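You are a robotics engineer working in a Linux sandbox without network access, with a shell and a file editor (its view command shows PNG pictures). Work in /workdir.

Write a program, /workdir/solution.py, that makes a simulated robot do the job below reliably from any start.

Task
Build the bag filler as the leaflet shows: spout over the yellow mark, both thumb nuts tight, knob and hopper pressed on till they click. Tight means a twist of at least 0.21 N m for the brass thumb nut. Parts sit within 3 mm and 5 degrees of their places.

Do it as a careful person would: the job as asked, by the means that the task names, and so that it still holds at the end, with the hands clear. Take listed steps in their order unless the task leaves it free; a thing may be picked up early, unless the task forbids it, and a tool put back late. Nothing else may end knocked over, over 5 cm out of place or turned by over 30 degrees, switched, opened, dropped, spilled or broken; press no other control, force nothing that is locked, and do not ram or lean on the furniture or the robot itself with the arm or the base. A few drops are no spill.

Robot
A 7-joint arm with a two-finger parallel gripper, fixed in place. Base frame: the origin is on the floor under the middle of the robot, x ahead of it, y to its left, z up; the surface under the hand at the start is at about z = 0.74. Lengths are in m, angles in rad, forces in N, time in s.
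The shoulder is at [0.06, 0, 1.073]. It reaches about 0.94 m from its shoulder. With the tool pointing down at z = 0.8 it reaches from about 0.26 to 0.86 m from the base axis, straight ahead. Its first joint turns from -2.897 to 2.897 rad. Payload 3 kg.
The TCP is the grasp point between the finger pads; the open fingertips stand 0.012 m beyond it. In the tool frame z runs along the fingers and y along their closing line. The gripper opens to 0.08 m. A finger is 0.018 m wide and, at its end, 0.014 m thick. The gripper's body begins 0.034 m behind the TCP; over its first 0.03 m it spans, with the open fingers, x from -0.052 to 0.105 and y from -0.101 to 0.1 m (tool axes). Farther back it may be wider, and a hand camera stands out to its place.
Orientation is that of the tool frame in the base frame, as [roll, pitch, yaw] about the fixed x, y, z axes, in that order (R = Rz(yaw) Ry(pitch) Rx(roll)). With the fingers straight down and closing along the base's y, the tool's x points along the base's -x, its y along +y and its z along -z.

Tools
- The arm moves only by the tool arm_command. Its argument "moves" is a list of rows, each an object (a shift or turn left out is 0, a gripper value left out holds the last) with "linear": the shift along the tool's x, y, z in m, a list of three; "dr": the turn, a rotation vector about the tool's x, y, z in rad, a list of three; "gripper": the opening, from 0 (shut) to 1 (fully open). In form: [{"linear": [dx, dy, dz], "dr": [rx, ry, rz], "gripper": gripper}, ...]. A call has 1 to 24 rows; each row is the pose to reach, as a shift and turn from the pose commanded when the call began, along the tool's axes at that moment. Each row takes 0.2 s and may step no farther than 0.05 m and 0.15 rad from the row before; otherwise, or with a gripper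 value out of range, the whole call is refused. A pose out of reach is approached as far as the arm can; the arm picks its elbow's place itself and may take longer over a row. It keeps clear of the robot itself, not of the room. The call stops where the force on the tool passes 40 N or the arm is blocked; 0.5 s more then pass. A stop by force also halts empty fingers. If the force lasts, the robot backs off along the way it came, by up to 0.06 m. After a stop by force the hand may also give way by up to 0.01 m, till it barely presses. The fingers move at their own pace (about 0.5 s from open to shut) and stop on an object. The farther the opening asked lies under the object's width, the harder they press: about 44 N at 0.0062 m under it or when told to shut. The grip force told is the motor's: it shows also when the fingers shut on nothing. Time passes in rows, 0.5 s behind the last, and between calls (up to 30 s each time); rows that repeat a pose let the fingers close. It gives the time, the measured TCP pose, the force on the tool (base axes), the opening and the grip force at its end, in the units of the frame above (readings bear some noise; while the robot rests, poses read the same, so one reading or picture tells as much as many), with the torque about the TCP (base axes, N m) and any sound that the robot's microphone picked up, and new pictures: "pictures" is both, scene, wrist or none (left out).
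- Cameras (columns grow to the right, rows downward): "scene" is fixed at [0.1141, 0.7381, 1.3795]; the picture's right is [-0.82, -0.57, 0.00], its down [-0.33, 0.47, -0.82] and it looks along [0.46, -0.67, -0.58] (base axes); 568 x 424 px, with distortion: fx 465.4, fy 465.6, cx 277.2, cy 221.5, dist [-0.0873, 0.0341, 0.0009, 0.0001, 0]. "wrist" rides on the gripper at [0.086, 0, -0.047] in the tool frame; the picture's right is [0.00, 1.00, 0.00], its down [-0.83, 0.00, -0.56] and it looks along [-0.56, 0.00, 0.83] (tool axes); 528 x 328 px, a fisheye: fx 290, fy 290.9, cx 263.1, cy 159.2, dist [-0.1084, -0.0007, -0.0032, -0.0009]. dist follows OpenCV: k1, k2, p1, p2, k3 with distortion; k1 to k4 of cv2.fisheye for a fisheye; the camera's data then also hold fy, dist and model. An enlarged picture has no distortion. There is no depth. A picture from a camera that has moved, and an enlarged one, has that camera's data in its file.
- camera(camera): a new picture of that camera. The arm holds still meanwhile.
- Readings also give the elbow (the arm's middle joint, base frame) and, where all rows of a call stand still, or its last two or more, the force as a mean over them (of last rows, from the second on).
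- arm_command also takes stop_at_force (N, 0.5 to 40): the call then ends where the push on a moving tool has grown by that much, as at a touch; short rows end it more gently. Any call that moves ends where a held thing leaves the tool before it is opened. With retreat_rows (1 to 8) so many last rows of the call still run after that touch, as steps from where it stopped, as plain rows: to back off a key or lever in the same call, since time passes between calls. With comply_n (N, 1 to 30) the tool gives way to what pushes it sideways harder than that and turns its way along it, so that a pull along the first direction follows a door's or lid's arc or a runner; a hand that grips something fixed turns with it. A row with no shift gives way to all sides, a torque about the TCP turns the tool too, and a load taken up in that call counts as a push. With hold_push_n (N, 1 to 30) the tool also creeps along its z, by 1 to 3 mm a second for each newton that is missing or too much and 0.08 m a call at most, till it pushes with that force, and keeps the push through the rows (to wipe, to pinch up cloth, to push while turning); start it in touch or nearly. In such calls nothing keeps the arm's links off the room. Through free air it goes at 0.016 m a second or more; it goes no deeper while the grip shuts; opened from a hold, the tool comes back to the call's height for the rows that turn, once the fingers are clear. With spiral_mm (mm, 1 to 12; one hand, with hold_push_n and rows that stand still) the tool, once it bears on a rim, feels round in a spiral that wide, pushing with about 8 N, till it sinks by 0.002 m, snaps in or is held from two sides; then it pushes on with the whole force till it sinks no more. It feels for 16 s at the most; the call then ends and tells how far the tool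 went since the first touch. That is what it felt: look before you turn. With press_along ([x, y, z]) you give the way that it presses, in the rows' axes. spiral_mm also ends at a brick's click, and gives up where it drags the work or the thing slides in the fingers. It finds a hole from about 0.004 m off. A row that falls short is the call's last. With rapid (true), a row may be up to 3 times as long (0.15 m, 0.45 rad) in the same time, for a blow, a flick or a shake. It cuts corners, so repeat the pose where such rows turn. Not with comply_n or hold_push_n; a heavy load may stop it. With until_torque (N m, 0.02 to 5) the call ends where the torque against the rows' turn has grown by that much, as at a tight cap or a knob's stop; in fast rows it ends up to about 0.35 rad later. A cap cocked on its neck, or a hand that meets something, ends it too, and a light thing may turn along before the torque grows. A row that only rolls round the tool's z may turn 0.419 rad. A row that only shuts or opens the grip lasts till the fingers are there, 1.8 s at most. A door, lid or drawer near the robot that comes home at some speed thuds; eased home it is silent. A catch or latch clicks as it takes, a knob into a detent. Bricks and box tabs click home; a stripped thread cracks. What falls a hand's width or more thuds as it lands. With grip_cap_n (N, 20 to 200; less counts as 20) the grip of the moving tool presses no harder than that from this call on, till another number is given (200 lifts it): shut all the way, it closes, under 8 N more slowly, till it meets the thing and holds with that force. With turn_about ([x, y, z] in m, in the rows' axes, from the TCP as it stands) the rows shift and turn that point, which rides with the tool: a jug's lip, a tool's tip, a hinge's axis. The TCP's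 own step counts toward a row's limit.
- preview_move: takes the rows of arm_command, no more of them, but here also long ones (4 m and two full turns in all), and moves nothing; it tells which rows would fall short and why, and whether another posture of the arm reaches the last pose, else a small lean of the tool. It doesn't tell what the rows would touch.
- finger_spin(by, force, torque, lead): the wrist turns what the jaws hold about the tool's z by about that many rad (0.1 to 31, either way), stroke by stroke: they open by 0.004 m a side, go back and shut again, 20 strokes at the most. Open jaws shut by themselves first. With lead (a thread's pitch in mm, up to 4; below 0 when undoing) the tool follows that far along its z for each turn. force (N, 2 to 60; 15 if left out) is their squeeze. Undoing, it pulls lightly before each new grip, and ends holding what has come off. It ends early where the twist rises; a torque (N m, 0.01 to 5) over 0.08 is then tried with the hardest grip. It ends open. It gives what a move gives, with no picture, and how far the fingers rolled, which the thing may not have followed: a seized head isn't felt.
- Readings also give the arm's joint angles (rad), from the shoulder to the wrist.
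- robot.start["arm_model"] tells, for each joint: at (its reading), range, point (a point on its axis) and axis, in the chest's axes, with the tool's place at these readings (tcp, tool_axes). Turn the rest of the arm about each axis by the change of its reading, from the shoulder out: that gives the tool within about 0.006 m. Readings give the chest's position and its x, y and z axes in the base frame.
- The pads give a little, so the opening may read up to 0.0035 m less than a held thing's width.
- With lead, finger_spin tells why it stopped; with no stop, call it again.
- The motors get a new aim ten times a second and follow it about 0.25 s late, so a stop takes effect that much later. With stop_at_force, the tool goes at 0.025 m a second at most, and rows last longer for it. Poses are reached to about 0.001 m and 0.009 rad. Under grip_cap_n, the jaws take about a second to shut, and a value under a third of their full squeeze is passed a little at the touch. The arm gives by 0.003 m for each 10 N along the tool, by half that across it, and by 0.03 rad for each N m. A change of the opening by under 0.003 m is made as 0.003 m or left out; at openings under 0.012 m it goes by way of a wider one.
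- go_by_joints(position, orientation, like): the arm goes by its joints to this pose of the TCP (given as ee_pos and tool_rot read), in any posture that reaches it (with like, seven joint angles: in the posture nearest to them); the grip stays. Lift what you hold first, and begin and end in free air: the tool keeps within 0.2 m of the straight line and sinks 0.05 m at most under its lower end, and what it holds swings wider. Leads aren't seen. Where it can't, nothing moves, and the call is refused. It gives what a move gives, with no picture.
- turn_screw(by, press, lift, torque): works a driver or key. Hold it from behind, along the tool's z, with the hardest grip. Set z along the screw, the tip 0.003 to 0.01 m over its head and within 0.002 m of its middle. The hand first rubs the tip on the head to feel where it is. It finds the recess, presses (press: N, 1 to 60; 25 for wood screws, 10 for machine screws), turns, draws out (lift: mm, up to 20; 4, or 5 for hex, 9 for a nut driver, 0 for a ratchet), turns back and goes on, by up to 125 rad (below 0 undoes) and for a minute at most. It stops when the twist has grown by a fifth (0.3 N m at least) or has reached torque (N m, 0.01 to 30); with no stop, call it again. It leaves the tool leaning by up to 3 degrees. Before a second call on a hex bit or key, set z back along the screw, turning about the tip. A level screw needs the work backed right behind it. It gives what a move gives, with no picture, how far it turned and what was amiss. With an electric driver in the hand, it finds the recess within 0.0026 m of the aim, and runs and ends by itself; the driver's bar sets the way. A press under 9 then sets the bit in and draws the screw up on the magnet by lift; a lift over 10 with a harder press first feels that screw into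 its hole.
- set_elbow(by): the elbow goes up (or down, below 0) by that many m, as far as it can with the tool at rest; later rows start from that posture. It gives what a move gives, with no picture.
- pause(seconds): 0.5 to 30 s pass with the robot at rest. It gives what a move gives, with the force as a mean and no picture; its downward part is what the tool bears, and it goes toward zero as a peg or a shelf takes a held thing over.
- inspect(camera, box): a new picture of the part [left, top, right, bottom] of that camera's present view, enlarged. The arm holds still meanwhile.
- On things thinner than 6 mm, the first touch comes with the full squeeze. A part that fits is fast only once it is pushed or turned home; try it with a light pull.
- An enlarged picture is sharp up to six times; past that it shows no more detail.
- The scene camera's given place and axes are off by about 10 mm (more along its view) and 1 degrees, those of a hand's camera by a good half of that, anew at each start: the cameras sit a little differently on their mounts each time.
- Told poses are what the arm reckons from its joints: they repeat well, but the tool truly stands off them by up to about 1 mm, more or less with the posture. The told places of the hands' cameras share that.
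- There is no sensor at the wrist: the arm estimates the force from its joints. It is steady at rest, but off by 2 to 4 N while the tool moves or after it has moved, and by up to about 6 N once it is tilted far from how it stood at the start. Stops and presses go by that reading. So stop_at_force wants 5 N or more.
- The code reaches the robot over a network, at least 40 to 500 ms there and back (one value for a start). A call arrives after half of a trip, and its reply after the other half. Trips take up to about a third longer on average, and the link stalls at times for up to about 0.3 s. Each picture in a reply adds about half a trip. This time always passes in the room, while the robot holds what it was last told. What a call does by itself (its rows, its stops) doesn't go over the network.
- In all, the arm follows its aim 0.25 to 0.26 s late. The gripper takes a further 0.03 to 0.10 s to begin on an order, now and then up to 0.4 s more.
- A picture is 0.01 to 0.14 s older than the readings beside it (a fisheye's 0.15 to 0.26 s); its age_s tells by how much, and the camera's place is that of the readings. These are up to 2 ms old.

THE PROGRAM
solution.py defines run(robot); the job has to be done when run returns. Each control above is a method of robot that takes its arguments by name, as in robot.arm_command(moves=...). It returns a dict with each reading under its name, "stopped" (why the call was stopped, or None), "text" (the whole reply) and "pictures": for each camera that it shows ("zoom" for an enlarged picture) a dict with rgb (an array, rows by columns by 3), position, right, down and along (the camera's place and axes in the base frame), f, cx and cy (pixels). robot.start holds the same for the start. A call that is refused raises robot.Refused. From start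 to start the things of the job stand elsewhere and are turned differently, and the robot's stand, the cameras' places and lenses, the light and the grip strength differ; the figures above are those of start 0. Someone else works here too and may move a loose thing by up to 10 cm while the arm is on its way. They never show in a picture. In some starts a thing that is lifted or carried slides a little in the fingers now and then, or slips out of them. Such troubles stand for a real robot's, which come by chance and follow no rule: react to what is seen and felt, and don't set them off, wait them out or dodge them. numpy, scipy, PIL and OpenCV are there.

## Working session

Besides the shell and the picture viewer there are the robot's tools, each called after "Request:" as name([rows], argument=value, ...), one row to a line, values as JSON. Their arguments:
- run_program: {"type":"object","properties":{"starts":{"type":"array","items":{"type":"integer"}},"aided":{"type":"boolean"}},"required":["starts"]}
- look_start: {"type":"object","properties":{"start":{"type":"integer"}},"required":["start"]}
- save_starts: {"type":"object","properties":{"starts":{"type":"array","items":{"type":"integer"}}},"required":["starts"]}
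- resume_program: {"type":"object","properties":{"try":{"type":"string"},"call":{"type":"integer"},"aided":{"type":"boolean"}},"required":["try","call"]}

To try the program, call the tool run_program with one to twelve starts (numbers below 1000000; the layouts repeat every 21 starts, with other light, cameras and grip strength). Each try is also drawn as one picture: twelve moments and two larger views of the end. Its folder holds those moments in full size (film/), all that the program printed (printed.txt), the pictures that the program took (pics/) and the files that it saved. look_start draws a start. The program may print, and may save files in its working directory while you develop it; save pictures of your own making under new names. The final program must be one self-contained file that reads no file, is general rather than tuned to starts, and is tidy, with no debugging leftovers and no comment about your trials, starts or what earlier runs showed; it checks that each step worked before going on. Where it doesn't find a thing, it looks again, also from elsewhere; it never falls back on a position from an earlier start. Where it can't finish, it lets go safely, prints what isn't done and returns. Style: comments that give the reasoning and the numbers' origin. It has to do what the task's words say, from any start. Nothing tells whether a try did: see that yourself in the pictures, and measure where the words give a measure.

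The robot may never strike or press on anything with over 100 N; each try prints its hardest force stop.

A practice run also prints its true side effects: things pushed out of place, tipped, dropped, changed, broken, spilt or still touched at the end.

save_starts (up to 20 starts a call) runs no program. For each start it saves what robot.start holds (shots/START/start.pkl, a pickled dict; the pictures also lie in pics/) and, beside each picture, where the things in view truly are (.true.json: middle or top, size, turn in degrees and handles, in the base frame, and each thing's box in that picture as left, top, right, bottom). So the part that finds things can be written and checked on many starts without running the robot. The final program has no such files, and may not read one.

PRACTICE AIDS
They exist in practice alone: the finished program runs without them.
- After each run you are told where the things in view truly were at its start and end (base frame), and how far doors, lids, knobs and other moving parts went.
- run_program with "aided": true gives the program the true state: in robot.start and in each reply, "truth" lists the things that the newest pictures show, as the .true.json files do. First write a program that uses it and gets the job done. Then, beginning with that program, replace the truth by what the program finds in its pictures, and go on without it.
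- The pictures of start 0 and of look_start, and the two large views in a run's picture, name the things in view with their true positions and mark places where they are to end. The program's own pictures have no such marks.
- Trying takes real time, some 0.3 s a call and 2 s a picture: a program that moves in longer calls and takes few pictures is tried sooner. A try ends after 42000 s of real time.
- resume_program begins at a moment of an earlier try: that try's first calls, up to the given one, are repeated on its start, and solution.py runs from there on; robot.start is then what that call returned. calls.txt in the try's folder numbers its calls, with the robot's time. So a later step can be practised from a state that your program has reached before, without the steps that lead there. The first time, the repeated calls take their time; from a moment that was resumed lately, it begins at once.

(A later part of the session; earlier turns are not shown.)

```bash
cd /workdir; cat src/30_survey.py
```

```text
# ---------------------------------------------------------------------------------------------
# The survey: finding things in a set of pictures from above
# ---------------------------------------------------------------------------------------------

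# Colours as logarithms of red/green, blue/green and green, less those of the table's wood, which
# takes out the light's tint and strength; then how far each may stray.
GREY, GREEN = ((-0.1, 0.2, 0.15), (0.1, 0.09, 0.35)), ((-0.8, -0.13, -0.1), (0.25, 0.2, 0.5))
YELLOW = ((0.1, -0.85, 0), (0.15, 0.3, 0.6))

# A part's colour; the height (mm) of its most telling level cut and the bore in that cut; and how
# far (degrees) its axis leans in each way that it comes to rest, as follows from its outline
# (a plate can also come to stand on a long edge).
# Parts are sought in this order, the large ones first.
Look = namedtuple("Look", "colour spread cut bore leans", defaults=[0, 0, (0,)])
LOOKS = {
    "table": Look((0, 0, 0), (0.08, 0.1, 0.4)),
    "leaflet": Look((-0.09, 0.19, 0.2), (0.08, 0.09, 0.45)),
    "mark": Look(*YELLOW),
    "bed": Look((-0.09, 0.19, 0.5), (0.1, 0.1, 0.25), 9.5, 0, (0, 90)),
    "top plate": Look((-0.15, 0.28, -0.45), (0.1, 0.11, 0.25), 9.5, 0, (0, 90)),
    "slide": Look(*GREEN, 19, 0, (0, 90)),
    "hopper": Look((-0.07, 0.16, 0.1), (0.1, 0.08, 0.3), 77.5, 0, (0, 63, 180)),
    "lid": Look(*GREEN, 9.5),
    "spout": Look(*GREY, 39.4, 16, (0, 82, 180)),
    "nut": Look(*YELLOW, 15.5, 4, (0, 90, 180)),
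    "knob": Look((0.95, 0.1, -0.8), (0.3, 0.25, 0.5), 21, 0, (0, 78)),
    "long sleeve": Look(*GREY, 94.5, 4.5, (0, 90)),
    "short sleeve": Look((-0.1, 0.2, -1.0), (0.2, 0.22, 0.35), 26.5, 0, (0, 90)),
}
PLATES = ("bed", "top plate", "slide")
LEDGES = {"base": BASE_TOP, "bed": 10 * MM, "slide": 26 * MM, "top plate": 10 * MM}   # where parts can land
PEG_BOARD = 8 * MM
FARTHEST = 0.92   # from the shoulder's axis; nothing beyond it could be picked up


def log_colour(rgb):
    red, green, blue = np.moveaxis(np.log(rgb + np.float32(4)), -1, 0)
    return np.stack([red - green, blue - green, green], -1)


def wood_colour(views):
    """The median of all wood-like pixels: yellowish, unlike floor, walls and parts."""
    colours = np.vstack([log_colour(view.rgb[::6, ::6]).reshape(-1, 3) for view in views])
    return np.median(colours[(np.abs(colours[:, 0] - 0.09) < 0.13) & (np.abs(colours[:, 1] + 0.3) < 0.17)], axis=0)


def doubled(gx, gy):
    """Gradients with their angles doubled, so that an edge counts the same from both sides."""
    return np.dstack([gx * gx - gy * gy, 2 * gx * gy])


def rest(kind, lean, ground):
    """The part's pose on a ground of this height, leaning by so many degrees, its middle over the origin."""
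    shape = SHAPES[kind]
    place = turn(*np.radians([-lean, 0, 0] if kind in PLATES else [0, lean, 0])) @ shift(*-shape.middle)
    return lifted(place, ground - carry(place, shape.cloud)[:, 2].min())


class Survey:
    """Lays the views over each other on level planes: only what lies in a plane coincides there."""

    CELL = 2 * MM

    def __init__(self, views):
        self.views = views
        self.wood = wood_colour(views)
        reach = np.vstack([self.footprint(view, TABLE) for view in views]).clip([-0.2, -1.05], 1.1)
        self.origin = reach.min(0)
        self.size = (np.ptp(reach, axis=0) / self.CELL).astype(int)
        self.places = self.origin + np.dstack(np.meshgrid(*map(np.arange, self.size))) * self.CELL
        # Bare table has nothing but wood within 30 mm; parts are sought within the outline of it.
        wood = cv2.blur(self.evidence("table", TABLE)[0], (5, 5)) > 0.4
        self.bare = self.places[ndimage.distance_transform_edt(np.pad(wood, 1))[1:-1, 1:-1] * self.CELL > 30 * MM][::5]
        self.on_table = self.within(self.bare, 70 * MM) & (np.linalg.norm(self.places - SHOULDER[:2], axis=-1) < FARTHEST)

    def within(self, points, margin):
        """The cells within the outline of these points and a margin round it."""
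        hull = cv2.convexHull(np.int32((points[:, :2] - self.origin) / self.CELL))
        outside = cv2.fillConvexPoly(np.ones(self.size[::-1], np.uint8), hull, 0)
        return ndimage.distance_transform_edt(outside) * self.CELL <= margin

    @staticmethod
    def footprint(view, z):
        """The view's corners on a plane, cut off where the sight gets too flat to be of use."""
        corners = (np.array([[0, 0], [1, 0], [1, 1], [0, 1]]) * view.size - view.centre) / view.focal
        rays = np.c_[corners, np.ones(4)] @ view.pose[:3, :3].T
        return view.pose[:2, 3] + rays[:, :2] * (view.pose[2, 3] - z) / np.maximum(-rays[:, 2:], 0.55)

    def layers(self, images, z, known=()):
        """For each view: a window of the grid, its image laid on the plane there, and where it sees.

        Known things that reach up to the plane hide it, or could be taken for what is sought.
        """
        pieces = [carry(thing.pose, cloud) for thing in known for cloud in thing.shape.clouds.values()]
        pieces = [piece for piece in pieces if piece[:, 2].max() > z - 3 * MM]
        for view, image in zip(self.views, images):
            cells = (self.footprint(view, z) - self.origin) / self.CELL
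            low, high = (np.clip(c, 0, self.size).astype(int) for c in (cells.min(0), cells.max(0)))
            if np.any(high <= low):
                continue
            usable = view.usable.copy()
            for piece in pieces:
                if view.shows(view.project(piece)).any():
                    cv2.fillConvexPoly(usable, view.hull(carry(inv(view.pose), piece)), 0)
            corner = self.origin + low * self.CELL
            plane = np.array([[self.CELL, 0, corner[0]], [0, self.CELL, corner[1]], [0, 0, z], [0, 0, 1]])
            lens = np.array([[view.focal[0], 0, view.centre[0]], [0, view.focal[1], view.centre[1]], [0, 0, 1]])
            laid, seen = (cv2.warpPerspective(source, lens @ (inv(view.pose) @ plane)[:3], tuple(high - low),
                                              flags=cv2.WARP_INVERSE_MAP | mode, borderMode=border)
                          for source, mode, border in ((image, cv2.INTER_LINEAR, cv2.BORDER_REPLICATE),
                                                       (usable, cv2.INTER_NEAREST, cv2.BORDER_CONSTANT)))
            yield np.s_[low[1]:high[1], low[0]:high[0]], laid, seen.astype(np.float32)

    def evidence(self, kind, z, known=()):
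        """On a plane: the mean likeness (0 to 1) to a thing's colour, and the mean direction of edges."""
        look = LOOKS[kind]
        images = (cv2.GaussianBlur(log_colour(view.rgb), (0, 0), 1) for view in self.views)
        total = np.zeros((*self.size[::-1], 4), np.float32)
        for window, laid, seen in self.layers(images, z, known):
            off = (laid - np.float32(self.wood + look.colour)) / np.float32(look.spread)
            edges = sum(doubled(*(cv2.Sobel(laid[..., k], cv2.CV_32F, *axis) / 8 for axis in ((1, 0), (0, 1))))
                        for k in (1, 2))
            edges /= np.hypot(edges[..., :1], edges[..., 1:]) + 0.03 ** 2
            total[window] += np.dstack([np.exp(-0.5 * (off ** 2).sum(-1)), edges, np.ones_like(seen)]) * seen[..., None]
        return np.moveaxis(total[..., :3] / (total[..., 3:] + 0.2), -1, 0)

    def kernel_points(self, radius, z):
        steps = np.arange(-int(radius / self.CELL), int(radius / self.CELL) + 1) * self.CELL
        return np.stack(np.meshgrid(steps, steps, z), -1)[:, :, 0]

    def peaks(self, trials, count, spacing):
        """The best poses and their scores, from pairs of a pose and a map of its score in each cell."""
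        best, which = np.full(self.size[::-1], -1, np.float32), np.zeros(self.size[::-1], int)
        poses = []
        for place, scores in trials:
            which[scores > best] = len(poses)
            best = np.maximum(best, scores)
            poses.append(place)
        for _ in range(count):
            row, column = np.unravel_index(np.argmax(best), best.shape)
            yield shift(*self.places[row, column]) @ poses[which[row, column]], float(best[row, column])
            cv2.circle(best, (int(column), int(row)), int(spacing / self.CELL), -1, -1)

    def candidates(self, kind, rests, count, area, known=()):
        """The likeliest poses in the area of a part that rests in one of these ways, with their scores."""
        shape, look = SHAPES[kind], LOOKS[kind]

        def trials(resting):
            on_end = abs(resting[2, 2]) > 0.9
            is_round = kind not in (*PLATES, "mark")
            z = carry(resting, [0, 0, look.cut * MM] if on_end else shape.middle)[2]
            colour, *edges = self.evidence(kind, z, known)
            points = self.kernel_points(np.linalg.norm(shape.high - shape.low) / 2 + 16 * MM, z)
            for yaw in [0] if is_round and on_end else np.radians(np.arange(0, 360, 15 if is_round else 6)):
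                place = turn(z=yaw) @ resting
                local = carry(inv(place), points)
                inside = shape.holds(local, 0.2 * MM)
                grown = ndimage.distance_transform_edt(~inside)
                around = (grown > 1.2) & (grown < 4)
                inside &= np.hypot(local[..., 0], local[..., 1]) >= look.bore * MM * on_end
                score = cv2.filter2D(colour, -1, inside / inside.sum() - 0.6 * around / around.sum())
                if is_round:
                    rim = doubled(*np.gradient(ndimage.gaussian_filter(inside * 1.0, 0.7))[::-1])
                    rim /= np.hypot(rim[..., 0], rim[..., 1]).sum()
                    score = 0.6 * (score + sum(cv2.filter2D(edges[k], -1, rim[..., k]) for k in (0, 1)))
                yield place, np.where(area, score, -1)

        return self.peaks(itertools.chain(*map(trials, rests)), count, 0.8 * (shape.high - shape.low)[1])

    def best_views(self, point, count, others=()):
        """The views with a free sight of the point that look down on it most steeply."""
        views = [view for view in self.views if view.shows(view.project(point), 12)
                 and not any(other.hides(point[None], view)[0] for other in others)]
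        return sorted(views, key=lambda view: unit(point - view.pose[:3, 3])[2])[:count]

    def leaflets(self):
        """Finds the leaflets, A3 boards that lean back by 30 degrees, by their feet: wood before, paper behind."""
        paper = self.evidence("leaflet", TABLE)[0] - self.evidence("table", TABLE)[0]

        def trial(yaw):
            x, y, _ = np.moveaxis(carry(turn(z=-yaw), self.kernel_points(0.25, 0)), -1, 0)
            behind = (abs(x) < 0.21) & (y > 0) & (y < 0.12)
            before = (abs(x) < 0.24) & (abs(y) < 0.03) & ~behind
            score = cv2.filter2D(paper, -1, behind / behind.sum() - before / before.sum(), borderType=cv2.BORDER_CONSTANT)
            faces_robot = (self.places - SHOULDER[:2]) @ [-np.sin(yaw), np.cos(yaw)] > 0.4
            return level(0, 0, TABLE + 4 * MM, yaw), np.where(faces_robot, score, -1)

        boards = []
        for foot, _ in self.peaks(map(trial, np.radians(np.arange(0, 360, 3))), 6, 0.24):
            place, support = fit(self.best_views(carry(foot, [0, 0.015, 0.026]), 4), SHAPES["leaflet"], foot @ turn(x=np.pi / 3),
                                 spans(25, 20, 0, 1, 0, 4), spans(25, 20, 2, 1, 0, 4), frame=foot)
            # The table's own edge looks much like such a foot, but lies 30 mm outside the bare part.
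            if support > 0.85 and np.any(self.within(self.bare, 0) & self.within(place[None, :3, 3], 15 * MM)):
                boards.append(Thing("leaflet", place))
        return boards

    def surfaces(self):
        """Points on all that stands up and has edges or print: where the views agree best along a sight."""
        images = []
        for view in self.views:
            light = log_colour(view.rgb)
            light = light[..., 2] - 0.5 * light[..., 1]
            images.append(cv2.GaussianBlur(light, (0, 0), 1.5) - cv2.GaussianBlur(light, (0, 0), 5))
        sights, best, depth = [], [], []
        for view in self.views:
            pixels = np.dstack(np.meshgrid(*(np.arange(2, n, 4) for n in view.size)))
            rays = np.dstack([(pixels - view.centre) / view.focal, np.ones(pixels.shape[:2])]) @ view.pose[:3, :3].T
            sights.append(rays / np.minimum(rays[..., 2:], -0.01))
            best.append(np.where(view.shows(pixels), 0.0, np.inf))
            depth.append(np.zeros(pixels.shape[:2]))
        for z in TABLE + np.arange(-4, 200, 4) * MM:
            sums, squares, count = np.zeros((3, *self.size[::-1]), np.float32)
            for window, laid, seen in self.layers(images, z):
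                sums[window] += laid * seen
                squares[window] += laid * laid * seen
                count[window] += seen
            # The mean correlation of all pairs of views; the 0.006 is about the pictures' grain.
            shared, whole = (cv2.blur(a, (5, 5)) for a in (sums * sums - squares, (count - 1) * (squares + count * 0.006 ** 2)))
            agreement = shared / (whole + 1e-9) * (1 - 0.5 / np.maximum(count, 1))
            # Wood grain along the camera's way agrees at any height, so the table gets a head start.
            agreement += 0.25 * (abs(z - TABLE) < 5 * MM) * (agreement > 0.4)
            for view, sight, top, found in zip(self.views, sights, best, depth):
                cells = (view.pose[:2, 3] + sight[..., :2] * (z - view.pose[2, 3]) - self.origin) / self.CELL
                value = sample(agreement, cells)
                found[value > top] = z
                np.maximum(top, value, out=top)
        clouds = [(view.pose[:3, 3] + sight * (found - view.pose[2, 3])[..., None])[(top > 0.6) & (found > 0)]
                  for view, sight, top, found in zip(self.views, sights, best, depth)]
        points = np.vstack(clouds)
        witnesses = sum(np.isfinite(cKDTree(cloud).query(points, distance_upper_bound=4 * MM)[0]) for cloud in clouds if len(cloud))
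        points = points[(witnesses >= 3) & (points[:, 2] > TABLE + 6 * MM)]
        return points[np.unique(np.rint(points / (5 * MM)), axis=0, return_index=True)[1]]

    def clutter(self, known):
        """The points of surfaces that are on nothing known and are no lone strays."""
        points = self.surfaces()
        points = points[cKDTree(np.vstack([thing.points() for thing in known])).query(points)[0] > 15 * MM]
        return points[cKDTree(points).query(points, 6)[0][:, -1] < 10 * MM]


def grounded(part, others):
    """The pose, set on what the part must rest on: the views tell its height only to 2 mm."""
    foot = part.foot()
    plumb = np.c_[np.tile(part.middle()[:2], (40, 1)), foot + np.arange(-20, 20) * 0.25 * MM]
    filled = np.any([other.shape.holds(carry(inv(other.pose), plumb)) for other in others] + [plumb[:, 2] < 0], axis=0)
    grounds = list(plumb[1:][filled[:-1] & ~filled[1:], 2]) or [TABLE, TABLE + PEG_BOARD]
    change = min(np.array(grounds) - foot, key=abs)
    return lifted(part.pose, change if change > -6 * MM else 0)


def overlaps(thing, others):
    core = 0.7 * thing.points() + 0.3 * thing.middle()
    return any(other.shape.holds(carry(inv(other.pose), core)).mean() > 0.2 for other in others)


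def find_base(survey, built):
    """The base by its yellow mark, which fits both ways round; None if it isn't seen.

    Only one view is used, since views disagree by some 10 mm before the camera is calibrated.
    """
    tries = [(None, SOME_SUPPORT)]
    for mark, _ in survey.candidates("mark", [shift(z=TABLE + BASE_TOP)], 3, survey.on_table):
        for view, flip in itertools.product(survey.best_views(mark[:3, 3], 2), (0, np.pi)):
            guess = mark @ turn(z=flip) @ inv(MARK_ON_BASE)
            others = [Thing(thing.kind, guess @ inv(built[0].pose) @ thing.pose) for thing in built[1:]]
            tries.append(fit([view], SHAPES["base"], guess, spans(12, 12, yaw=8), spans(12, 12, 6, 1, 1, 8), others))
    place = max(tries, key=lambda pair: pair[1])[0]
    return place if place is None else level(*place[:2, 3], TABLE, yaw_of(place))


def fit_part(survey, part, known, tilt=0):
    """Fits a part at about its pose to the best views of it, and returns the support."""
    others = [thing for thing in known if apart(thing.pose, part.pose) < 0.25]
    top = np.r_[part.middle()[:2], part.points()[:, 2].max()]
    turns = 6 if part.kind in PLATES else 15 if abs(part.pose[2, 2]) < 0.9 else 0
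    reach = 12 if part.kind == "hopper" and part.lean() > 45 else 6   # no level cut of it stands out
    part.pose, support = fit(survey.best_views(top, 4, others), part.shape, part.pose,
                             spans(reach, reach, 7, tilt, tilt, turns), others=others, frame=shift(*part.middle()))
    part.pose = grounded(part, others)
    return support


def find_parts(survey, kind, count, known, built, penalty):
    """Up to so many parts of a kind, sought first as they are laid out, then as they may have fallen.

    Colour score and edge support add up to 1.3 or more for true parts, mostly less for others.
    """
    leans, low = LOOKS[kind].leans, (TABLE, TABLE + 10 * MM)   # the latter on a plate or the peg board
    stages = [([0], grounds, survey.on_table) for grounds in ((low[:1], low[1:]) if kind in PLATES else [low])]
    stages += [(leans[1:], low, survey.on_table)]
    stages += [(leans, [thing.pose[2, 3] + LEDGES[thing.kind]], survey.within(thing.points(), 10 * MM))
               for thing in built if thing.kind in LEDGES]
    found, parts = [], []
    for leans, grounds, area in stages:
        for lean in leans:
            rests = [rest(kind, lean, ground) for ground in grounds]
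            for place, score in survey.candidates(kind, rests, count + (8 if lean else 4), area, known):
                # These show so little of which end is which that only the edges can tell.
                for flip in (0, np.pi) if kind == "bed" or (45 < lean < 135 and "sleeve" not in kind) else (0,):
                    middle = shift(*carry(place, SHAPES[kind].middle))
                    part = Thing(kind, middle @ turn(z=flip) @ inv(middle) @ place)
                    support = fit_part(survey, part, known)
                    DBG.append((kind, grounds[0], lean, part, score, support))  # DEV
                    if support > 0.4 and score > 0.1:
                        found.append((score - penalty(part), support, part))
        parts, ranks = [], []
        for score, support, part in sorted(found, key=lambda entry: -entry[0] - entry[1])[:3 * count + 3]:
            if len(parts) < count and not overlaps(part, known + parts):
                # It may lie with one end on something.
                tilted = Thing(kind, part.pose)
                if support < 0.8 and (rival := fit_part(survey, tilted, known, 12)) > support + CLEARLY_MORE:
                    part, support = tilted, rival
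                if support > SOME_SUPPORT and score + support > 0.8:
                    parts.append(part)
                    ranks.append(score + support)
        if len(parts) == count and min(ranks) > 1.3:
            break
    RANKS.update(zip(parts, ranks))  # DEV
    return parts
```

```bash
cd /workdir; cat src/40_arm.py src/50_plan.py
```

```text
# ---------------------------------------------------------------------------------------------
# The arm
# ---------------------------------------------------------------------------------------------

# Link lengths, as they follow from the joint axes in robot.start["arm_model"].
SHOULDER = np.array([0.06, 0, 1.073])
UPPER_ARM, FOREARM, WRIST_OFFSET, HAND_LENGTH = 0.3266, 0.3928, 0.088, 0.207
FOREARM_BEND = 0.211       # joint 5's axis dips this much under the line from elbow to wrist
FULL_STRETCH = 0.714       # shoulder to wrist, with the elbow still a little bent
EASY_STRETCH = 0.695       # on the way, where the elbow may not be at its best place
LAST_JOINT = (-0.785, 2.862)   # middle and half width of joint 7's range
FULL_OPENING = 80 * MM
GUARD = 8                  # N that end a guarded move; the reading is off by up to 4 N on the way

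Posture = namedtuple("Posture", "stretch joint6 joint7 links")


def posture(tool):
    """About how the arm stands, its elbow up; links are the middles of balls round the wrist."""
    along = tool[:3, 2]
    hub = tool[:3, 3] - HAND_LENGTH * along
    outward = unit((hub - SHOULDER) * [1, 1, 0])
    offset = unit(outward - (outward @ along) * along)
    wrist = hub - WRIST_OFFSET * offset
    stretch = np.linalg.norm(wrist - SHOULDER)
    cosine = (FOREARM ** 2 + stretch ** 2 - UPPER_ARM ** 2) / (2 * FOREARM * stretch)
    rise = np.arcsin((wrist - SHOULDER)[2] / stretch) - np.arccos(min(cosine, 1)) - FOREARM_BEND
    forearm = outward * np.cos(rise) + [0, 0, np.sin(rise)]
    left = np.cross(offset, along)
    joint7 = np.arctan2(tool[:3, 1] @ offset, -tool[:3, 0] @ offset)
    # The forearm joins the wrist from the left, where it stands out by 0.13 m.
    links = [hub, wrist - 0.01 * left, wrist + 0.035 * left, wrist + 0.08 * left, wrist + 0.06 * left - 0.1 * forearm]
    return Posture(stretch, np.arctan2(forearm @ offset, forearm @ along),
                   LAST_JOINT[0] + wrap(joint7 - LAST_JOINT[0]), np.array(links))


def reachable(tool, stretch=FULL_STRETCH):
    """The margins on the joints' ranges leave room for the arm's own choice of elbow."""
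    arm = posture(tool)
    return (0.24 < arm.stretch < stretch and -0.3 < arm.joint6 < 2.8
            and abs(arm.joint7 - LAST_JOINT[0]) < LAST_JOINT[1] - 0.2)


def azimuth(position):
    return np.arctan2(position[1], position[0] - SHOULDER[0])


def around(radius, angle, z, pitch=0.0, twist=0.0):
    """A hand pose by its distance and azimuth from the shoulder."""
    return hand_pose((SHOULDER[0] + radius * np.cos(angle), radius * np.sin(angle), z), angle - twist, pitch)


def drawn_in(tool, stretch=EASY_STRETCH):
    """The pose, moved towards the shoulder if the arm would be overstretched."""
    while posture(tool).stretch > stretch:
        tool = shift(*-2 * MM * unit((tool[:3, 3] - SHOULDER) * [1, 1, 0])) @ tool
    return tool


def swing(start, end, step):
    """The way between two hand poses, laid on the floor: round the shoulder, with joint 7 turning evenly."""
    a, b = (np.array([apart(tool, pose(SHOULDER)), azimuth(tool[:3, 3]), posture(tool).joint7, pitch_of(tool)])
            for tool in (start, end))
    length = np.hypot(b[0] - a[0], max(a[0], b[0]) * (b[1] - a[1]))
    count = int(max(length / step, np.hypot(b[1] - b[2] - a[1] + a[2], b[3] - a[3]) / 0.13)) + 2
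    return [around(radius, angle, 0, pitch, np.arctan2(np.sin(joint7) * np.cos(pitch), np.cos(joint7)))
            for radius, angle, joint7, pitch in np.linspace(a, b, count)]


def finger_boxes(opening):
    """The finger on the +y side, tip and root, as (low, high) in the tool's frame."""
    return np.array([[(-9, 0, -6), (9, 16, 12)], [(-11, 0, -34), (11, 28, -6)]]) * MM + [0, opening / 2, 0]


# The gripper's body; the narrow camera and the box opposite it; the flange with its handle.
BODY_BOXES = np.array([[(-32, -101, -160), (32, 101, -34)], [(-52, -22, -160), (105, 22, -34)],
                       [(-65, -101, -200), (65, 101, -100)]]) * MM
LINK_RADIUS = 0.056


def box_corners(boxes):
    """Corners of the boxes and of their mirror images across the closing line's middle."""
    corners = np.array([c for low, high in boxes for c in itertools.product(*zip(low, high))])
    return np.vstack([corners, corners * [1, -1, 1]])


def gap(tool, boxes, points):
    """Least distance from the points to the boxes and their mirror images; below 0 inside."""
    if not len(points):
        return np.inf
    local = carry(inv(tool), points)
    local[:, 1] = np.abs(local[:, 1])
    beyond = np.maximum(boxes[:, None, 0] - local, local - boxes[:, None, 1])
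    return (np.linalg.norm(np.maximum(beyond, 0), axis=-1) + np.minimum(beyond.max(-1), 0)).min()


def body_gap(tool, points):
    """Room round the gripper's body, the camera and the wrist, the table included."""
    links = posture(tool).links
    return min(gap(tool, BODY_BOXES, points), carry(tool, box_corners(BODY_BOXES))[:, 2].min() - TABLE,
               np.linalg.norm(points - links[:, None], axis=-1).min(initial=np.inf) - LINK_RADIUS,
               links[:, 2].min() - TABLE - LINK_RADIUS)


class Arm:
    """Moves, grips and takes pictures. `pose` is measured; `aim` is what rows are relative to."""

    def __init__(self, robot):
        self.robot = robot
        self.clicked = False
        self.note(robot.start)
        self.aim = self.pose
        self.lens = View(robot.start["pictures"]["wrist"])
        self.told_mount = inv(self.pose) @ self.lens.told
        self.mount_error = np.eye(4)

    @property
    def mount(self):
        return self.told_mount @ self.mount_error

    def note(self, reply):
        self.reply = reply
        self.pose = pose(reply["ee_pos"], Rotation.from_euler("xyz", reply["tool_rot"]).as_matrix())
        self.width = reply["width"]
        heard = reply["text"].partition("heard:")[2].partition("\n")[0]
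        self.clicked |= "snap" in heard or "click" in heard

    def follow(self, poses, still=0, **options):
        """Runs through the poses, then stands still for some rows. False if the arm stopped early."""
        poses = poses + poses[-1:] * still
        for first in range(0, len(poses), 21):
            batch = poses[first:first + 21]
            rows = [as_six(inv(self.aim) @ target).tolist() for target in batch]
            self.note(self.robot.arm_command(moves=[{"linear": row[:3], "dr": row[3:]} for row in rows], **options))
            if self.reply["stopped"] or "out of reach" in self.reply["text"]:
                self.aim = self.pose
                return False
            self.aim = batch[-1]
        return True

    def move(self, target, step=0.045, still=0, **options):
        return self.follow(line(self.aim, target, step), still, **options)

    def probe(self, target, step):
        """A move that ends at a touch. The reading also jumps in free air, so a stop is tried twice."""
        return any(self.move(target, step, still=1, stop_at_force=GUARD) for _ in range(2))

    def spiral(self):
        """From a touch on a rim, feels round for the hole and sinks into it."""
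        down = (self.pose[:3, :3].T @ [0, 0, -1]).tolist()
        self.note(self.robot.arm_command(moves=[{}] * 3, hold_push_n=GUARD, spiral_mm=4, press_along=down))
        self.aim = self.pose

    def roll(self, angle, step, opening=None, **options):
        """Sets the opening, then turns about the tool's z along the rods' thread. False if stopped."""
        angles = np.linspace(0, angle, int(abs(angle) / step) + 2)
        rows = [{"linear": [0, 0, THREAD_PITCH * a / (2 * np.pi)], "dr": [0, 0, a]} for a in angles.tolist()]
        if opening is not None:
            rows[0]["gripper"] = opening / FULL_OPENING
        self.note(self.robot.arm_command(moves=rows, **options))
        self.aim = self.pose if self.reply["stopped"] else self.aim @ pose(rows[-1]["linear"]) @ turn(z=angle)
        return not self.reply["stopped"]

    def settle(self, target):
        """In free air: takes out what the joints' friction left over, about 0.5 mm and 4 mrad."""
        for _ in range(3):
            error = as_six(inv(self.pose) @ target)
            if np.linalg.norm(error[:3]) < 0.35 * MM and np.linalg.norm(error[3:]) < 0.003:
                break
            self.aim = self.pose
            self.move(target, still=1)
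        self.aim = target

    def untwist(self):
        """Brings the elbow back into the plane of shoulder and hand. Only for high up in free air."""
        joints = np.array(self.reply["joint angles"])
        joints[[0, 2, 4]] = azimuth(self.pose[:3, 3]), 0, 0
        self.note(self.robot.go_by_joints(position=self.reply["ee_pos"], orientation=self.reply["tool_rot"],
                                          like=joints.tolist()))
        self.aim = self.pose

    def fingers(self, opening, **options):
        row = {"gripper": float(np.clip(opening / FULL_OPENING, 0, 1))}
        self.note(self.robot.arm_command(moves=[row] * 2, **options))

    def view_from(self, tool, view=None):
        """The view as the calibrated camera has it at this tool pose, the fingers masked out."""
        if view is None:
            view = self.lens
            view.told = tool @ self.told_mount
        view.pose = view.told @ self.mount_error
        view.usable[:] = 1
        boxes = finger_boxes(self.width) + np.array([[-2], [2]]) * MM
        for corners in box_corners(boxes).reshape(-1, 8, 3):
            cv2.fillConvexPoly(view.usable, view.hull(carry(inv(self.mount), corners)), 0)
        return view

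    def box_round(self, points):
        """The part of the picture with these points. Enlarged past four times, edges only get softer."""
        pixels = np.clip(self.view_from(self.pose).project(points), 0, self.lens.size)
        half = np.maximum((pixels.max(0) - pixels.min(0)) / 2, 66)
        middle = np.clip((pixels.max(0) + pixels.min(0)) / 2, half, self.lens.size - half)
        return np.r_[middle - half, middle + half].astype(int).tolist()

    def picture(self, box):
        view = View(self.robot.inspect(camera="wrist", box=box)["pictures"]["zoom"])
        return self.view_from(self.pose, view)

# ---------------------------------------------------------------------------------------------
# Choosing a grasp that suits both ends of a move
# ---------------------------------------------------------------------------------------------

# Width between the pads; the place for the TCP in the part's frame (mm); the range of the tool's
# pitch and its other turns from fingers down (degrees); the best first. The fingertips reach 12 mm
# farther. Parts that go on beside a rod's tip are gripped high, so that the palm stays over the
# tip. The hopper is wider than the jaws and is pinched by its wall. At a pinch the slide is taken
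# by its tab, and a lying sleeve by its ends. The steep pitches are for parts that have fallen over.
Grip = namedtuple("Grip", "width x y z pitches yaw roll", defaults=[(0, 75), 0, 0])
FROM_ABOVE, SLANTING, FROM_BELOW = (0, 35), (35, 75), (105, 180)
ALONG_PLATE = (0, -20, 20, -35, 35, -50, 50, -65, 65)
GRIPS = {
    "long sleeve": [Grip(20, 0, 0, 93, FROM_ABOVE), Grip(20, 0, 0, 68, SLANTING), Grip(20, 0, 0, 48, (75, 90))],
    "short sleeve": [Grip(20, 0, 0, 27), Grip(20, 0, 0, 22), Grip(20, 0, 0, 13.5, (75, 90)), Grip(27, 0, 0, 13.5, roll=90)],
    "bed": [Grip(56, x, 0, 13.5) for x in ALONG_PLATE],
    "top plate": [Grip(52, x, 0, 13.5) for x in ALONG_PLATE],
    "spout": [Grip(41, 0, 0, 46.5, FROM_ABOVE), Grip(33, 0, 0, 18, (35, 105)), Grip(32, 0, 0, 10, FROM_BELOW)],
    "slide": [*(Grip(44, x, 0, 27) for x in (-8, -30, -55, 57)), Grip(27, 25.5, -42, 22, yaw=90)],
    "nut": [Grip(29.5, 0, 0, 17), Grip(29.5, 0, 0, 10.5, (75, 105)), Grip(29.5, 0, 0, 0, FROM_BELOW)],
    "knob": [Grip(27, 0, 0, 23, (0, 105))],
    "hopper": [Grip(3, 0, 43.5, 73), Grip(3, 0, -43.5, 73), Grip(48, 0, 0, 6, FROM_BELOW)],
    "lid": [Grip(24, 0, 0, 27)],
}
LEAST_ROOM = 2.5 * MM      # twice the error of a measured place
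AMPLE_ROOM = 15 * MM
PLAY = 5 * MM              # between each pad and the part on the way down

# The jaws come down `aside` of the grasp, and may feel a width that is `slack` off the expected one.
Pick = namedtuple("Pick", "cost tool grasp width opening aside slack", defaults=[0.0, 0.0])
Plan = namedtuple("Plan", "cost pick place drop")


def symmetries(kind):
    """The turns of a part that leave it as it is."""
    count = {"bed": 1, "slide": 1, "top plate": 2}.get(kind, 24)
    return [turn(z=angle) for angle in np.arange(count) * 2 * np.pi / count]


def grasps(kind, askew):
    """Tool poses in the part's frame, with how awkward each is and its width; the plainest first.

    Jaws that stand askew to the part may tip it a little. That does for setting it aside.
    """
    found = [(abs(pitch) / 20 + abs(roll) / 6 + 0.15 * rank + (grip.yaw + grip.roll) / 90, grip.width * MM,
              hand_pose(np.array(grip[1:4]) * MM, np.radians(grip.yaw + flip)) @ turn(x=np.radians(grip.roll))
              @ turn(y=np.radians(pitch)) @ turn(x=np.radians(roll)))
             for rank, grip in enumerate(GRIPS[kind])
             for flip in ((0, 180) if kind in PLATES else (0,))
             for pitch in range(-175, 181, 5) if grip.pitches[0] <= abs(pitch) <= grip.pitches[1]
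             for roll in ((0, -8, 8, -16, 16) if askew and abs(pitch) < 30 else (0,))]
    return sorted(found, key=lambda entry: entry[0])


def strain(tool, opening, obstacles, floor=TABLE):
    """How tight a hand pose is, 0 with ample room all round; and the least room.

    The floor is what a part rests on; the fingertips are kept off it by other means.
    """
    body, fingers = body_gap(tool, obstacles), gap(tool, finger_boxes(opening), obstacles[obstacles[:, 2] > floor + MM])
    arm = posture(tool)
    cost = (2 * max(0, 1 - body / AMPLE_ROOM) ** 2 + max(0, 1 - fingers / (AMPLE_ROOM / 2)) ** 2
            + 0.02 * (arm.joint7 - LAST_JOINT[0]) ** 2 + max(0, arm.stretch - 0.68) * 10)
    return cost, min(body, fingers)


def pick_strain(tool, opening, obstacles, floor):
    """A slanting hand needs more room on its way in and out than where it stands."""
    cost, room = strain(tool, opening, obstacles, floor)
    if tool[2, 2] > -0.98 and room > 0:
        way = [backed_off(tool, 20 * MM), backed_off(tool, 45 * MM), lifted(tool, 45 * MM), lifted(tool, 90 * MM)]
        room = min(room, *(strain(passed, opening, obstacles)[1] for passed in way))
    return cost, room


def lowest_tip(tool, opening):
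    return carry(tool, box_corners(finger_boxes(opening)))[:, 2].min()


def best_pick(part, grasp, width, obstacles, least_room):
    """Where room is short the jaws open less, or come down off the middle of a plate and draw it in."""
    options, own, foot = [], part.points(), part.foot()
    approaches = [(PLAY, 0), (PLAY / 2, 0)] + [(7 * MM, way * 4.5 * MM) for way in (-1, 1) if part.kind in PLATES]
    ends = [np.eye(4), shift(z=part.shape.height) @ turn(y=np.pi)] if "sleeve" in part.kind else [np.eye(4)]
    for place in (part.pose @ end @ spin for end in ends for spin in symmetries(part.kind)):
        square = place @ grasp
        slope = square[2, 1]   # of the closing line
        if abs(slope) > 0.3 or square[2, 2] > -0.6:
            continue
        for play, aside in approaches:
            # A leaning fingertip's corner reaches lower, so the pads go higher up the part; but
            # past 7 mm the higher pad has too little of it.
            opening, upward = width + 2 * play, unit(np.array([0, 0, 1]) - slope * square[:3, 1])
            raised = max(0, foot + 1.5 * MM - lowest_tip(square, opening)) / upward[2]
            closed = shift(*raised * upward) @ square
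            tool = closed @ shift(y=aside)
            if raised + abs(slope) * width / 2 > 7 * MM or not reachable(tool) or gap(tool, BODY_BOXES, own) < LEAST_ROOM:
                continue
            cost, room = pick_strain(tool, opening, obstacles, foot)
            if room >= least_room:
                cost += 0.5 * (play != PLAY) + 2 * abs(slope)
                askew = min(abs(grasp[2, 1]), 1 - abs(grasp[2, 1]))   # a pad then meets the part's edge first
                options.append(Pick(cost, tool, inv(place) @ closed, width, opening, aside, (3.5 + 25 * askew) * MM))
                if room > 2 * LEAST_ROOM:
                    break
    return min(options, key=lambda pick: pick.cost, default=None)


def rough_pick(part, obstacles, least_room):
    """A grip from whichever side has room, the narrower the better; None if there is none.

    The jaws may turn the part, so this only does for getting it out into the open.
    """
    options, own, foot = [], part.points(), part.foot()
    length = (part.shape.high - part.shape.low) * ([1, 0, 0] if part.kind in PLATES else [0, 0, 1])
    for share, yaw, pitch, rise in itertools.product((0, -1, 1) if length.max() > 35 * MM else (0,), np.arange(0, 360, 15),
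                                                     (0, -15, 15, -25, 30, -35, 45), (0, 7 * MM)):
        tool = hand_pose(carry(part.pose, part.shape.middle + 0.3 * share * length), *np.radians([yaw, pitch]))
        tool = lifted(tool, max(rise, foot + 1.5 * MM - lowest_tip(tool, 0)))
        local = carry(inv(tool), own)
        between = local[(np.abs(local[:, 0]) < 11 * MM) & (local[:, 2] < 14 * MM), 1]
        tool, width = tool @ shift(y=(between.min() + between.max()) / 2), np.ptp(between)
        opening = width + 1.5 * PLAY
        if opening < FULL_OPENING and reachable(tool) and gap(tool, BODY_BOXES, own) > LEAST_ROOM:
            cost, room = pick_strain(tool, opening, obstacles, foot)
            if room >= least_room:
                cost += (width + rise) / 0.02 + abs(pitch) / 30 + abs(share)
                options.append(Pick(cost, tool, inv(part.pose) @ tool, width, opening, slack=0.7 * width))
    return min(options, key=lambda pick: pick.cost, default=None)


def on_edge(part):
    return part.kind in PLATES and part.lean() > 45


def best_shove(part, obstacles, untouchable, bare, least_room):
    """Start and end of a push with the shut fingers that brings the part 70 mm into the open, or None.

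    A plate on its edge is pushed high up on its upper face, so that it falls on its underside;
    the top plate is the same on both sides.
    """
    options, own, middle, foot = [], part.points(), part.middle(), part.foot()
    under_top, stroke = (3 * MM, 0.4) if on_edge(part) else (26 * MM, 1.1)
    z = max(foot + 16 * MM, own[:, 2].max() - under_top)
    others, table = cKDTree(untouchable[untouchable[:, 2] > foot + MM]), cv2.convexHull(np.float32(bare))
    for heading in np.radians(np.arange(0, 360, 20)):
        frame = level(*middle[:2], z, heading)
        way = frame[:3, 0] * 70 * MM
        free = [others.query(own + share * way)[0].min() for share in np.linspace(0, stroke, 6)]
        facing = -frame[:3, 0] @ part.pose[:3, 2]
        if (min(free) < min(free[0], 10 * MM) - MM or cv2.pointPolygonTest(table, (middle + way)[:2].tolist(), False) < 0
                or (on_edge(part) and (abs(facing) if part.kind == "top plate" else facing) < 0.9)):
            continue
        local = carry(inv(frame), own)
        behind = local[np.abs(local[:, 1]) < 30 * MM, 0].min()
        # The shut fingers stand out by 11 mm along the tool's x and by 28 mm across it.
        for (twist, stand_off), pitch in itertools.product(((0, 18), (90, 34), (180, 18), (270, 34)), (0, -0.3, 0.3)):
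            start = frame @ hand_pose((behind - stand_off * MM, 0, 0), np.radians(twist), pitch)
            stations = [shift(*share * way) @ start for share in np.linspace(0, stroke, 4)]
            if all(map(reachable, stations)) and gap(start, BODY_BOXES, own) > LEAST_ROOM:
                costs, rooms = zip(*(pick_strain(tool, 0, obstacles, foot) for tool in stations))
                if min(rooms) >= least_room:
                    outward = abs(np.linalg.norm((middle + way - SHOULDER)[:2]) - 0.5)
                    options.append((max(costs) + abs(pitch) + 20 * (outward - min(free[-1], 0.1)), start, stations[-1]))
    return min(options, key=lambda option: option[0])[1:] if options else None


def best_place(kind, pick, goal, obstacles, most_drop):
    """Where the hand finds no room at the seat, it lets go higher and the part slides home."""
    options = []
    for same in symmetries(kind):
        tool, drop = goal @ same @ pick.grasp, 0.0
        while drop <= most_drop and reachable(lifted(tool, drop)) and lowest_tip(tool, pick.width) > TABLE:
            cost, room = strain(lifted(tool, drop), pick.width + PLAY, obstacles)
            if room >= LEAST_ROOM:
                options.append(Plan(pick.cost + cost + drop / 0.02, pick, tool, drop))
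                break
            drop += LEAST_ROOM - room + 0.5 * MM
    return min(options, key=lambda plan: plan.cost, default=None)


def plan_move(part, goal, at_part, at_goal, least_room, most_drop=0.0, askew=False):
    """The easiest way to take the part to the goal in one grasp, or None."""
    best, enough = None, np.inf
    for awkward, width, grasp in grasps(part.kind, askew):
        if awkward >= enough:
            break
        pick = best_pick(part, grasp, width, at_part, least_room)
        plan = pick and best_place(part.kind, pick._replace(cost=pick.cost + awkward), goal, at_goal, most_drop)
        if plan and not (best and best.cost <= plan.cost):
            best, enough = plan, min(plan.cost, awkward + 1.5)
    return best


# The leaflet's steps (heights in mm). A part meets its host `entry` above its seat there. It may be
# let go as high above it as the first of `drops` that leaves the hand room: the spout's thin flange
# can wedge in its hole after a longer fall. Screwing or pressing then takes a part `sink` deeper.
Step = namedtuple("Step", "kind host seat entry sink drops")
STEPS = [Step(kind, host, shift(x, y, z * MM), entry * MM, sink * MM, drops)
         for kind, host, x, y, z, entry, sink, *drops in (
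    ("long sleeve", "base", -ROD_X, 0, 14, 160, 0, 50),
    ("long sleeve", "base", ROD_X, 0, 14, 160, 0, 50),
    ("bed", "base", 0, 0, 109, 65, 0, 26),
    ("spout", "bed", MARK_X, 0, -31.5, 41, 0, 13, 18, 27),
    ("short sleeve", "base", -ROD_X, 0, 119, 55, 0, 20),
    ("short sleeve", "base", ROD_X, 0, 119, 55, 0, 20),
    ("slide", "bed", 0, 0, 10, 6, 0, 2),
    ("top plate", "base", 0, 0, 146, 28, 0, 0),
    ("nut", "base", -ROD_X, 0, 163, 11, 7, 3),
    ("nut", "base", ROD_X, 0, 163, 11, 7, 3),
    ("knob", "slide", *PIN, 20, 12, 2, 3),
    ("hopper", "top plate", 0, 0, 1.5, 8.5, 1.5, 0),
    ("lid", "hopper", 0, 0, 71.5, 6, 0, 0))]
```

```bash
cd /workdir; cat src/60_job.py
```

```text
# ---------------------------------------------------------------------------------------------
# The workplace: what is where, and getting about in it
# ---------------------------------------------------------------------------------------------

CRUISE = TABLE + ROD_TOP + 18 * MM   # the empty hand keeps above this on its way
SKIM = TABLE + 45 * MM               # a load keeps above this, which clears the pegs and the small parts
SKIM_ROOM = 25 * MM                  # the arm lags behind its aim and so cuts corners by up to 10 mm
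OWN_AREA = 0.66                      # this job's parts lie so near its base; other jobs' parts look alike
SURVEY_HEIGHT = 1.08                 # the fingertips pass 70 mm over the leaning leaflets
SURVEY_BOX = [113, 0, 413, 300]      # 60 degrees across: neighbouring views overlap by half

# Turn from the azimuth, pitch, height over the mark and distance back from it. Turns round the
# tool's axis tell the camera's place, and different heights tell its direction.
CALIBRATION_POSES = [(0, 0.3, 0.28, 0), (0, 0, 0.2, 0.05), (0, -0.2, 0.25, 0.12), (-1.5, 0, 0.2, 0.03),
                     (-1.5, 0, 0.34, 0.03), (1.5, 0, 0.34, 0.03), (1.5, 0, 0.2, 0.03), (3, 0, 0.2, 0), (3, 0, 0.32, 0)]


class Trouble(Exception):
    """Something is not as the plan has it."""


class Workplace:
    def __init__(self, robot):
        self.arm = Arm(robot)
        self.loose = []                   # parts still to be mounted
        self.built = []                   # the base and all that is on it
        self.doubted = []                 # parts that a closer look did not bear out
        self.boards = []                  # the leaflets
        self.clutter = np.zeros((0, 3))   # points on everything else
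        self.touched = np.zeros((0, 3))   # where the fingertips may have met something unseen
        self.lost = None                  # the part that last went missing, where it did
        self.bare = np.zeros((0, 2))      # level places with bare table round them
        self.held = self.grasp = None     # the part in the fingers, and the tool's pose in its frame
        self.held_width = 0.0             # as read when it was gripped
        self.surveys = 0

    def things(self, *without):
        return [thing for thing in self.loose + self.built if thing not in (*without, self.held)]

    def obstacles(self, near, *without, radius=0.3):
        points = np.vstack([self.clutter, self.touched] + [thing.points() for thing in self.things(*without)])
        return points[np.linalg.norm(points[:, :2] - near[:2, 3], axis=1) < radius]

    def load_boxes(self):
        """Boxes round the fingers and what they hold."""
        boxes = list(finger_boxes(self.arm.width))
        if self.held:
            points = carry(inv(self.grasp), self.held.shape.cloud)
            points = np.vstack([points, points * [1, -1, 1]])
            boxes.append([points.min(0), points.max(0)])
        return np.array(boxes)

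    def room(self, tool):
        points = self.obstacles(tool)
        return min(body_gap(tool, points), gap(tool, self.load_boxes(), points))

    def heights(self, way, first, last):
        """The empty hand flies over everything. A load rises only for what is in its way: should it
        slip out, a short fall leaves it standing, while after a long one it may roll off the table."""
        corners = box_corners(np.vstack([self.load_boxes(), BODY_BOXES]))
        hangs = [-carry(tool, corners)[:, 2].min() for tool in way]
        top = max(CRUISE + max(hangs), min(first, last))
        while top < 1.15 and any(self.room(drawn_in(lifted(tool, top))) < AMPLE_ROOM for tool in way):
            top += 0.02
        if not self.held:
            return np.linspace(max(top, first), max(top, last), len(way))

        def lowest(tool, hang):
            levels = np.linspace(top, SKIM + hang, 12)
            for z, lower in zip(levels, levels[1:]):
                below = drawn_in(lifted(tool, lower))
                if not reachable(below) or self.room(below) < SKIM_ROOM:
                    return z
            return levels[-1]

        return ndimage.maximum_filter1d(list(map(lowest, way, hangs)), 3)

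    def route(self, target, stretch):
        """Straight up, across, and straight down to the target."""
        start = self.arm.aim
        stations = [start, target]
        if apart(start, target) > 0.03 or np.linalg.norm(as_six(inv(start) @ target)[3:]) > 0.15:
            way = swing(start, target, 0.025 if self.held else 0.04)
            stations[1:1] = map(lifted, way, self.heights(way, start[2, 3], target[2, 3]))
        path = [tool for a, b in zip(stations, stations[1:]) for tool in line(a, b)]
        # Close to its two ends the way may be as far out as they are.
        ends = [(end[2, 3], posture(end).stretch, end) for end in (start, target)]
        path = [drawn_in(tool, max([stretch] + [far + MM - 0.3 * max(0, tool[2, 3] - z - 0.05) - apart(tool, end)
                                                for z, far, end in ends])) for tool in path]
        return [tool for a, b in zip([start] + path, path) for tool in line(a, b, 0.049)]

    def travel(self, target):
        """Where a row falls short, the rest of the way is taken nearer to the shoulder."""
        arm = self.arm
        for stretch in EASY_STRETCH - np.array([0, 0.02, 0.04]):
            # Joints 1 and 3 creep in opposite senses on each round trip, till joint 1 meets its end.
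            if abs(arm.reply["joint angles"][2]) > 1.1 and not self.held:
                arm.follow(self.route(drawn_in(lifted(arm.aim, 1.13 - arm.aim[2, 3]), 0.56), stretch))
                if arm.pose[2, 3] > 1.05:
                    arm.untwist()
            arrived = arm.follow(self.route(target, stretch), still=2)
            self.feel_for_part()
            if arrived:
                return
            if arm.reply["stopped"]:
                break
        raise Trouble("the arm was stopped on its way")

    def feel_for_part(self):
        """Jaws that lose their part shut further, maybe on a rod, so they are opened before any move."""
        if self.held and (self.arm.width < 0.6 * self.held_width - 0.5 * MM or "left the tool" in self.arm.reply["text"]):
            self.lost, self.held = Thing(self.held.kind, self.arm.pose @ inv(self.grasp)), None
            self.arm.fingers(self.held_width + PLAY)
            raise Trouble(f"the {self.lost.kind} slipped out of the fingers")

    # ----- Looking from near by -----

    def occluders(self, thing, tool):
        others = [other for other in self.things(thing) if apart(other.pose, thing.pose) < 0.25]
        if self.held and self.held is not thing:
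            others.append(Thing(self.held.kind, tool @ inv(self.grasp)))
        return others

    def viewpoint(self, thing, like):
        """A free pose, much like the given one, that shows as much of the thing's edges as can be."""
        distance = 0.16 + 0.45 * (thing.shape.high - thing.shape.low).max()
        options = []
        # The camera looks 0.6 rad off the tool's axis. Past a held plate it has to look sideways.
        for twist, pitch, aside, farther in itertools.product(np.arange(-3, 5) * np.pi / 4, (pitch_of(like), -0.3, 0, 0.4),
                                                              (0, -0.7, 0.7), (1, 1.35)):
            sight = unit(np.array([-0.5, aside, 0.87])) * distance * farther + self.arm.mount[:3, 3]
            options.append((0.15 * abs(twist) + 0.5 * abs(pitch - pitch_of(like)) + 0.3 * abs(aside) + 0.3 * (farther - 1),
                            hand_pose(thing.middle(), yaw_of(like) + twist, pitch) @ shift(*-sight)))
        best, least = None, np.inf
        for cost, tool in sorted(options, key=lambda option: option[0]):
            if cost >= least:
                break
            if reachable(tool, EASY_STRETCH) and self.room(tool) > AMPLE_ROOM:
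                view = self.arm.view_from(tool)
                seen = len(outline(view, thing.shape, thing.pose, self.occluders(thing, tool))[0])
                cost += 2 * (1 - seen / len(thing.shape.edges((inv(thing.pose) @ view.pose)[:3, 3])[0]))
                if cost < least:
                    best, least = tool, cost
        if best is None:
            raise Trouble(f"there is no view of the {thing.kind}")
        return best

    def picture_of(self, thing, margin=8 * MM):
        """Takes in the edges that show from here, and a margin round them."""
        arm = self.arm
        edges = outline(arm.view_from(arm.pose), thing.shape, thing.pose, self.occluders(thing, arm.pose))[0]
        points = carry(thing.pose, edges if len(edges) else thing.shape.corners)
        return arm.picture(arm.box_round(np.vstack([points + margin * way for way in (*np.eye(3), *-np.eye(3))])))

    def measure(self, thing, views, across, up):
        """Fits a thing at rest within so many mm; returns pose and support."""
        lean = thing.lean()
        turns = 4 if thing.kind in (*PLATES, "base") else 20 * (30 < lean < 150)
        tilts = 5 * (thing in self.loose and np.abs(lean - np.array(LOOKS[thing.kind].leans)).min() > 1)
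        return fit(views, thing.shape, thing.pose, spans(across, across, up, tilts, tilts, turns),
                   others=self.occluders(thing, self.arm.pose), frame=shift(*thing.middle()))

    def look_at(self, thing, like, across, expected):
        """The pose of a thing at about its known height, or None; and the views taken.

        If it doesn't show well, or is farther off than expected, a wider view from a second side is tried.
        """
        views, seen = [], None
        for twist, margin in ((0, 8 * MM), (1.5, 30 * MM)):
            self.travel(self.viewpoint(thing, turn(z=twist) @ like))
            views.append(self.picture_of(thing, margin))
            found, support = self.measure(thing, views[-1:], across, 2.5)
            say("look", thing.kind, as_six(inv(thing.pose) @ found) * 1e3, support)  # DEV
            if support > 0.5:
                seen = self.levelled(thing, found, thing.pose[2, 3], views[-1:])
                if apart(seen, thing.pose) < expected:
                    break
        return seen, views

    def levelled(self, thing, found, z, views):
        """One view tells a height only to 1 mm. Where it is known, a second fit is held to it."""
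        before, thing.pose = thing.pose, lifted(found, z - found[2, 3])
        found, thing.pose = self.measure(thing, views, 3, 0)[0], before
        return found

    def move_base(self, place):
        change = place @ inv(self.built[0].pose)
        for thing in self.built:
            thing.pose = change @ thing.pose

    # ----- Looking round -----

    def ring(self, radius, pitch, first, last):
        angles = np.linspace(first, last, int((last - first) / 0.36) + 2)
        if azimuth(self.arm.aim[:3, 3]) > angles.mean():
            angles = angles[::-1]
        views = []
        for angle in angles:
            self.travel(drawn_in(around(radius, angle, SURVEY_HEIGHT, pitch)))
            views.append(self.arm.picture(SURVEY_BOX))
        return views

    def views_round(self, place):
        """Views from all sides, slanting by 30 degrees: these also show what lies under the assembly."""
        views = []
        for twist in np.arange(-2, 4) * np.pi / 3 + 0.3:
            above = level(*place[:2, 3], SURVEY_HEIGHT, azimuth(place[:3, 3]) + twist) @ shift(-0.14)
            tool = drawn_in(above @ turn(y=np.pi))
            if reachable(tool):
                self.travel(tool)
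                views.append(self.arm.picture(SURVEY_BOX))
        return views

    def calibrate(self, base):
        self.built = [Thing("base", base)]
        mark = Thing("mark", base @ MARK_ON_BASE)
        views = []
        for twist, pitch, height, back in CALIBRATION_POSES:
            yaw = azimuth(mark.pose[:3, 3]) + twist
            self.travel(drawn_in(hand_pose(carry(level(*mark.pose[:3, 3], yaw), [-back, 0, height]), yaw, pitch)))
            views.append(self.picture_of(mark, 25 * MM))
        solution = calibrate(views, base)
        if solution is None:
            self.built = []
            raise Trouble("the yellow mark is not where it seemed to be")
        self.arm.mount_error, self.built[0].pose = solution

    def look_round(self):
        """Finds the base, all parts that aren't on it yet and the clutter; each time from other places.

        The inner ring of views covers the whole table. The outer one looks steeply at its far
        half, beside and behind the base, where small parts stand in front of the leaflet.
        """
        odd, wider = self.surveys % 2, 0.1 * (self.surveys % 3)
        self.surveys += 1
        self.arm.fingers(FULL_OPENING)
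        views = self.ring(0.42 + 0.06 * odd, 0.25 + 0.1 * odd, -1.3 - wider, 1.5 + wider / 2)
        base = find_base(Survey(views), self.built)
        if not self.built:
            if base is None:
                raise Trouble("the base is not to be seen")
            self.calibrate(base)
            views = [self.arm.view_from(None, view) for view in views]
        elif base is not None and apart(base, self.built[0].pose) > 4 * MM:
            self.move_base(base)
        towards = azimuth(self.built[0].pose[:3, 3])
        views += self.ring(0.7 - 0.05 * odd, 0.2, towards - 1.1 - wider, towards + 0.6 + wider)
        if self.lost:
            views += self.views_round(self.lost.pose)
        self.take_stock(Survey(views))

    def take_stock(self, survey):
        before = self.loose + [self.lost] * bool(self.lost)

        def penalty(part):
            """For being far from where such a part was, and for each time that a closer look found none."""
            distance = min([apart(other.pose, part.pose) for other in before if other.kind == part.kind], default=0)
            doubts = sum(other.kind == part.kind and apart(other.pose, part.pose) < 15 * MM for other in self.doubted)
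            return np.clip(distance - 0.12, 0, 0.25) + 0.3 * doubts

        # A leaflet whose foot is hidden now is still there. Its drawings look much like parts.
        self.boards += [new for new in survey.leaflets() if all(apart(new.pose, old.pose) > 0.1 for old in self.boards)]
        for board in self.boards:
            survey.on_table &= ~survey.within(board.points(), 0)
        survey.on_table &= survey.within(self.built[0].middle()[None], OWN_AREA)
        self.loose = []
        for kind in filter(GRIPS.get, LOOKS):
            missing = sum(step.kind == kind for step in STEPS[len(self.built) - 1:])
            if missing:
                self.loose += find_parts(survey, kind, missing, self.things(), self.built, penalty)
        self.clutter = np.vstack([survey.clutter(self.things() + self.boards), *map(Thing.points, self.boards)])
        self.bare = survey.bare
```

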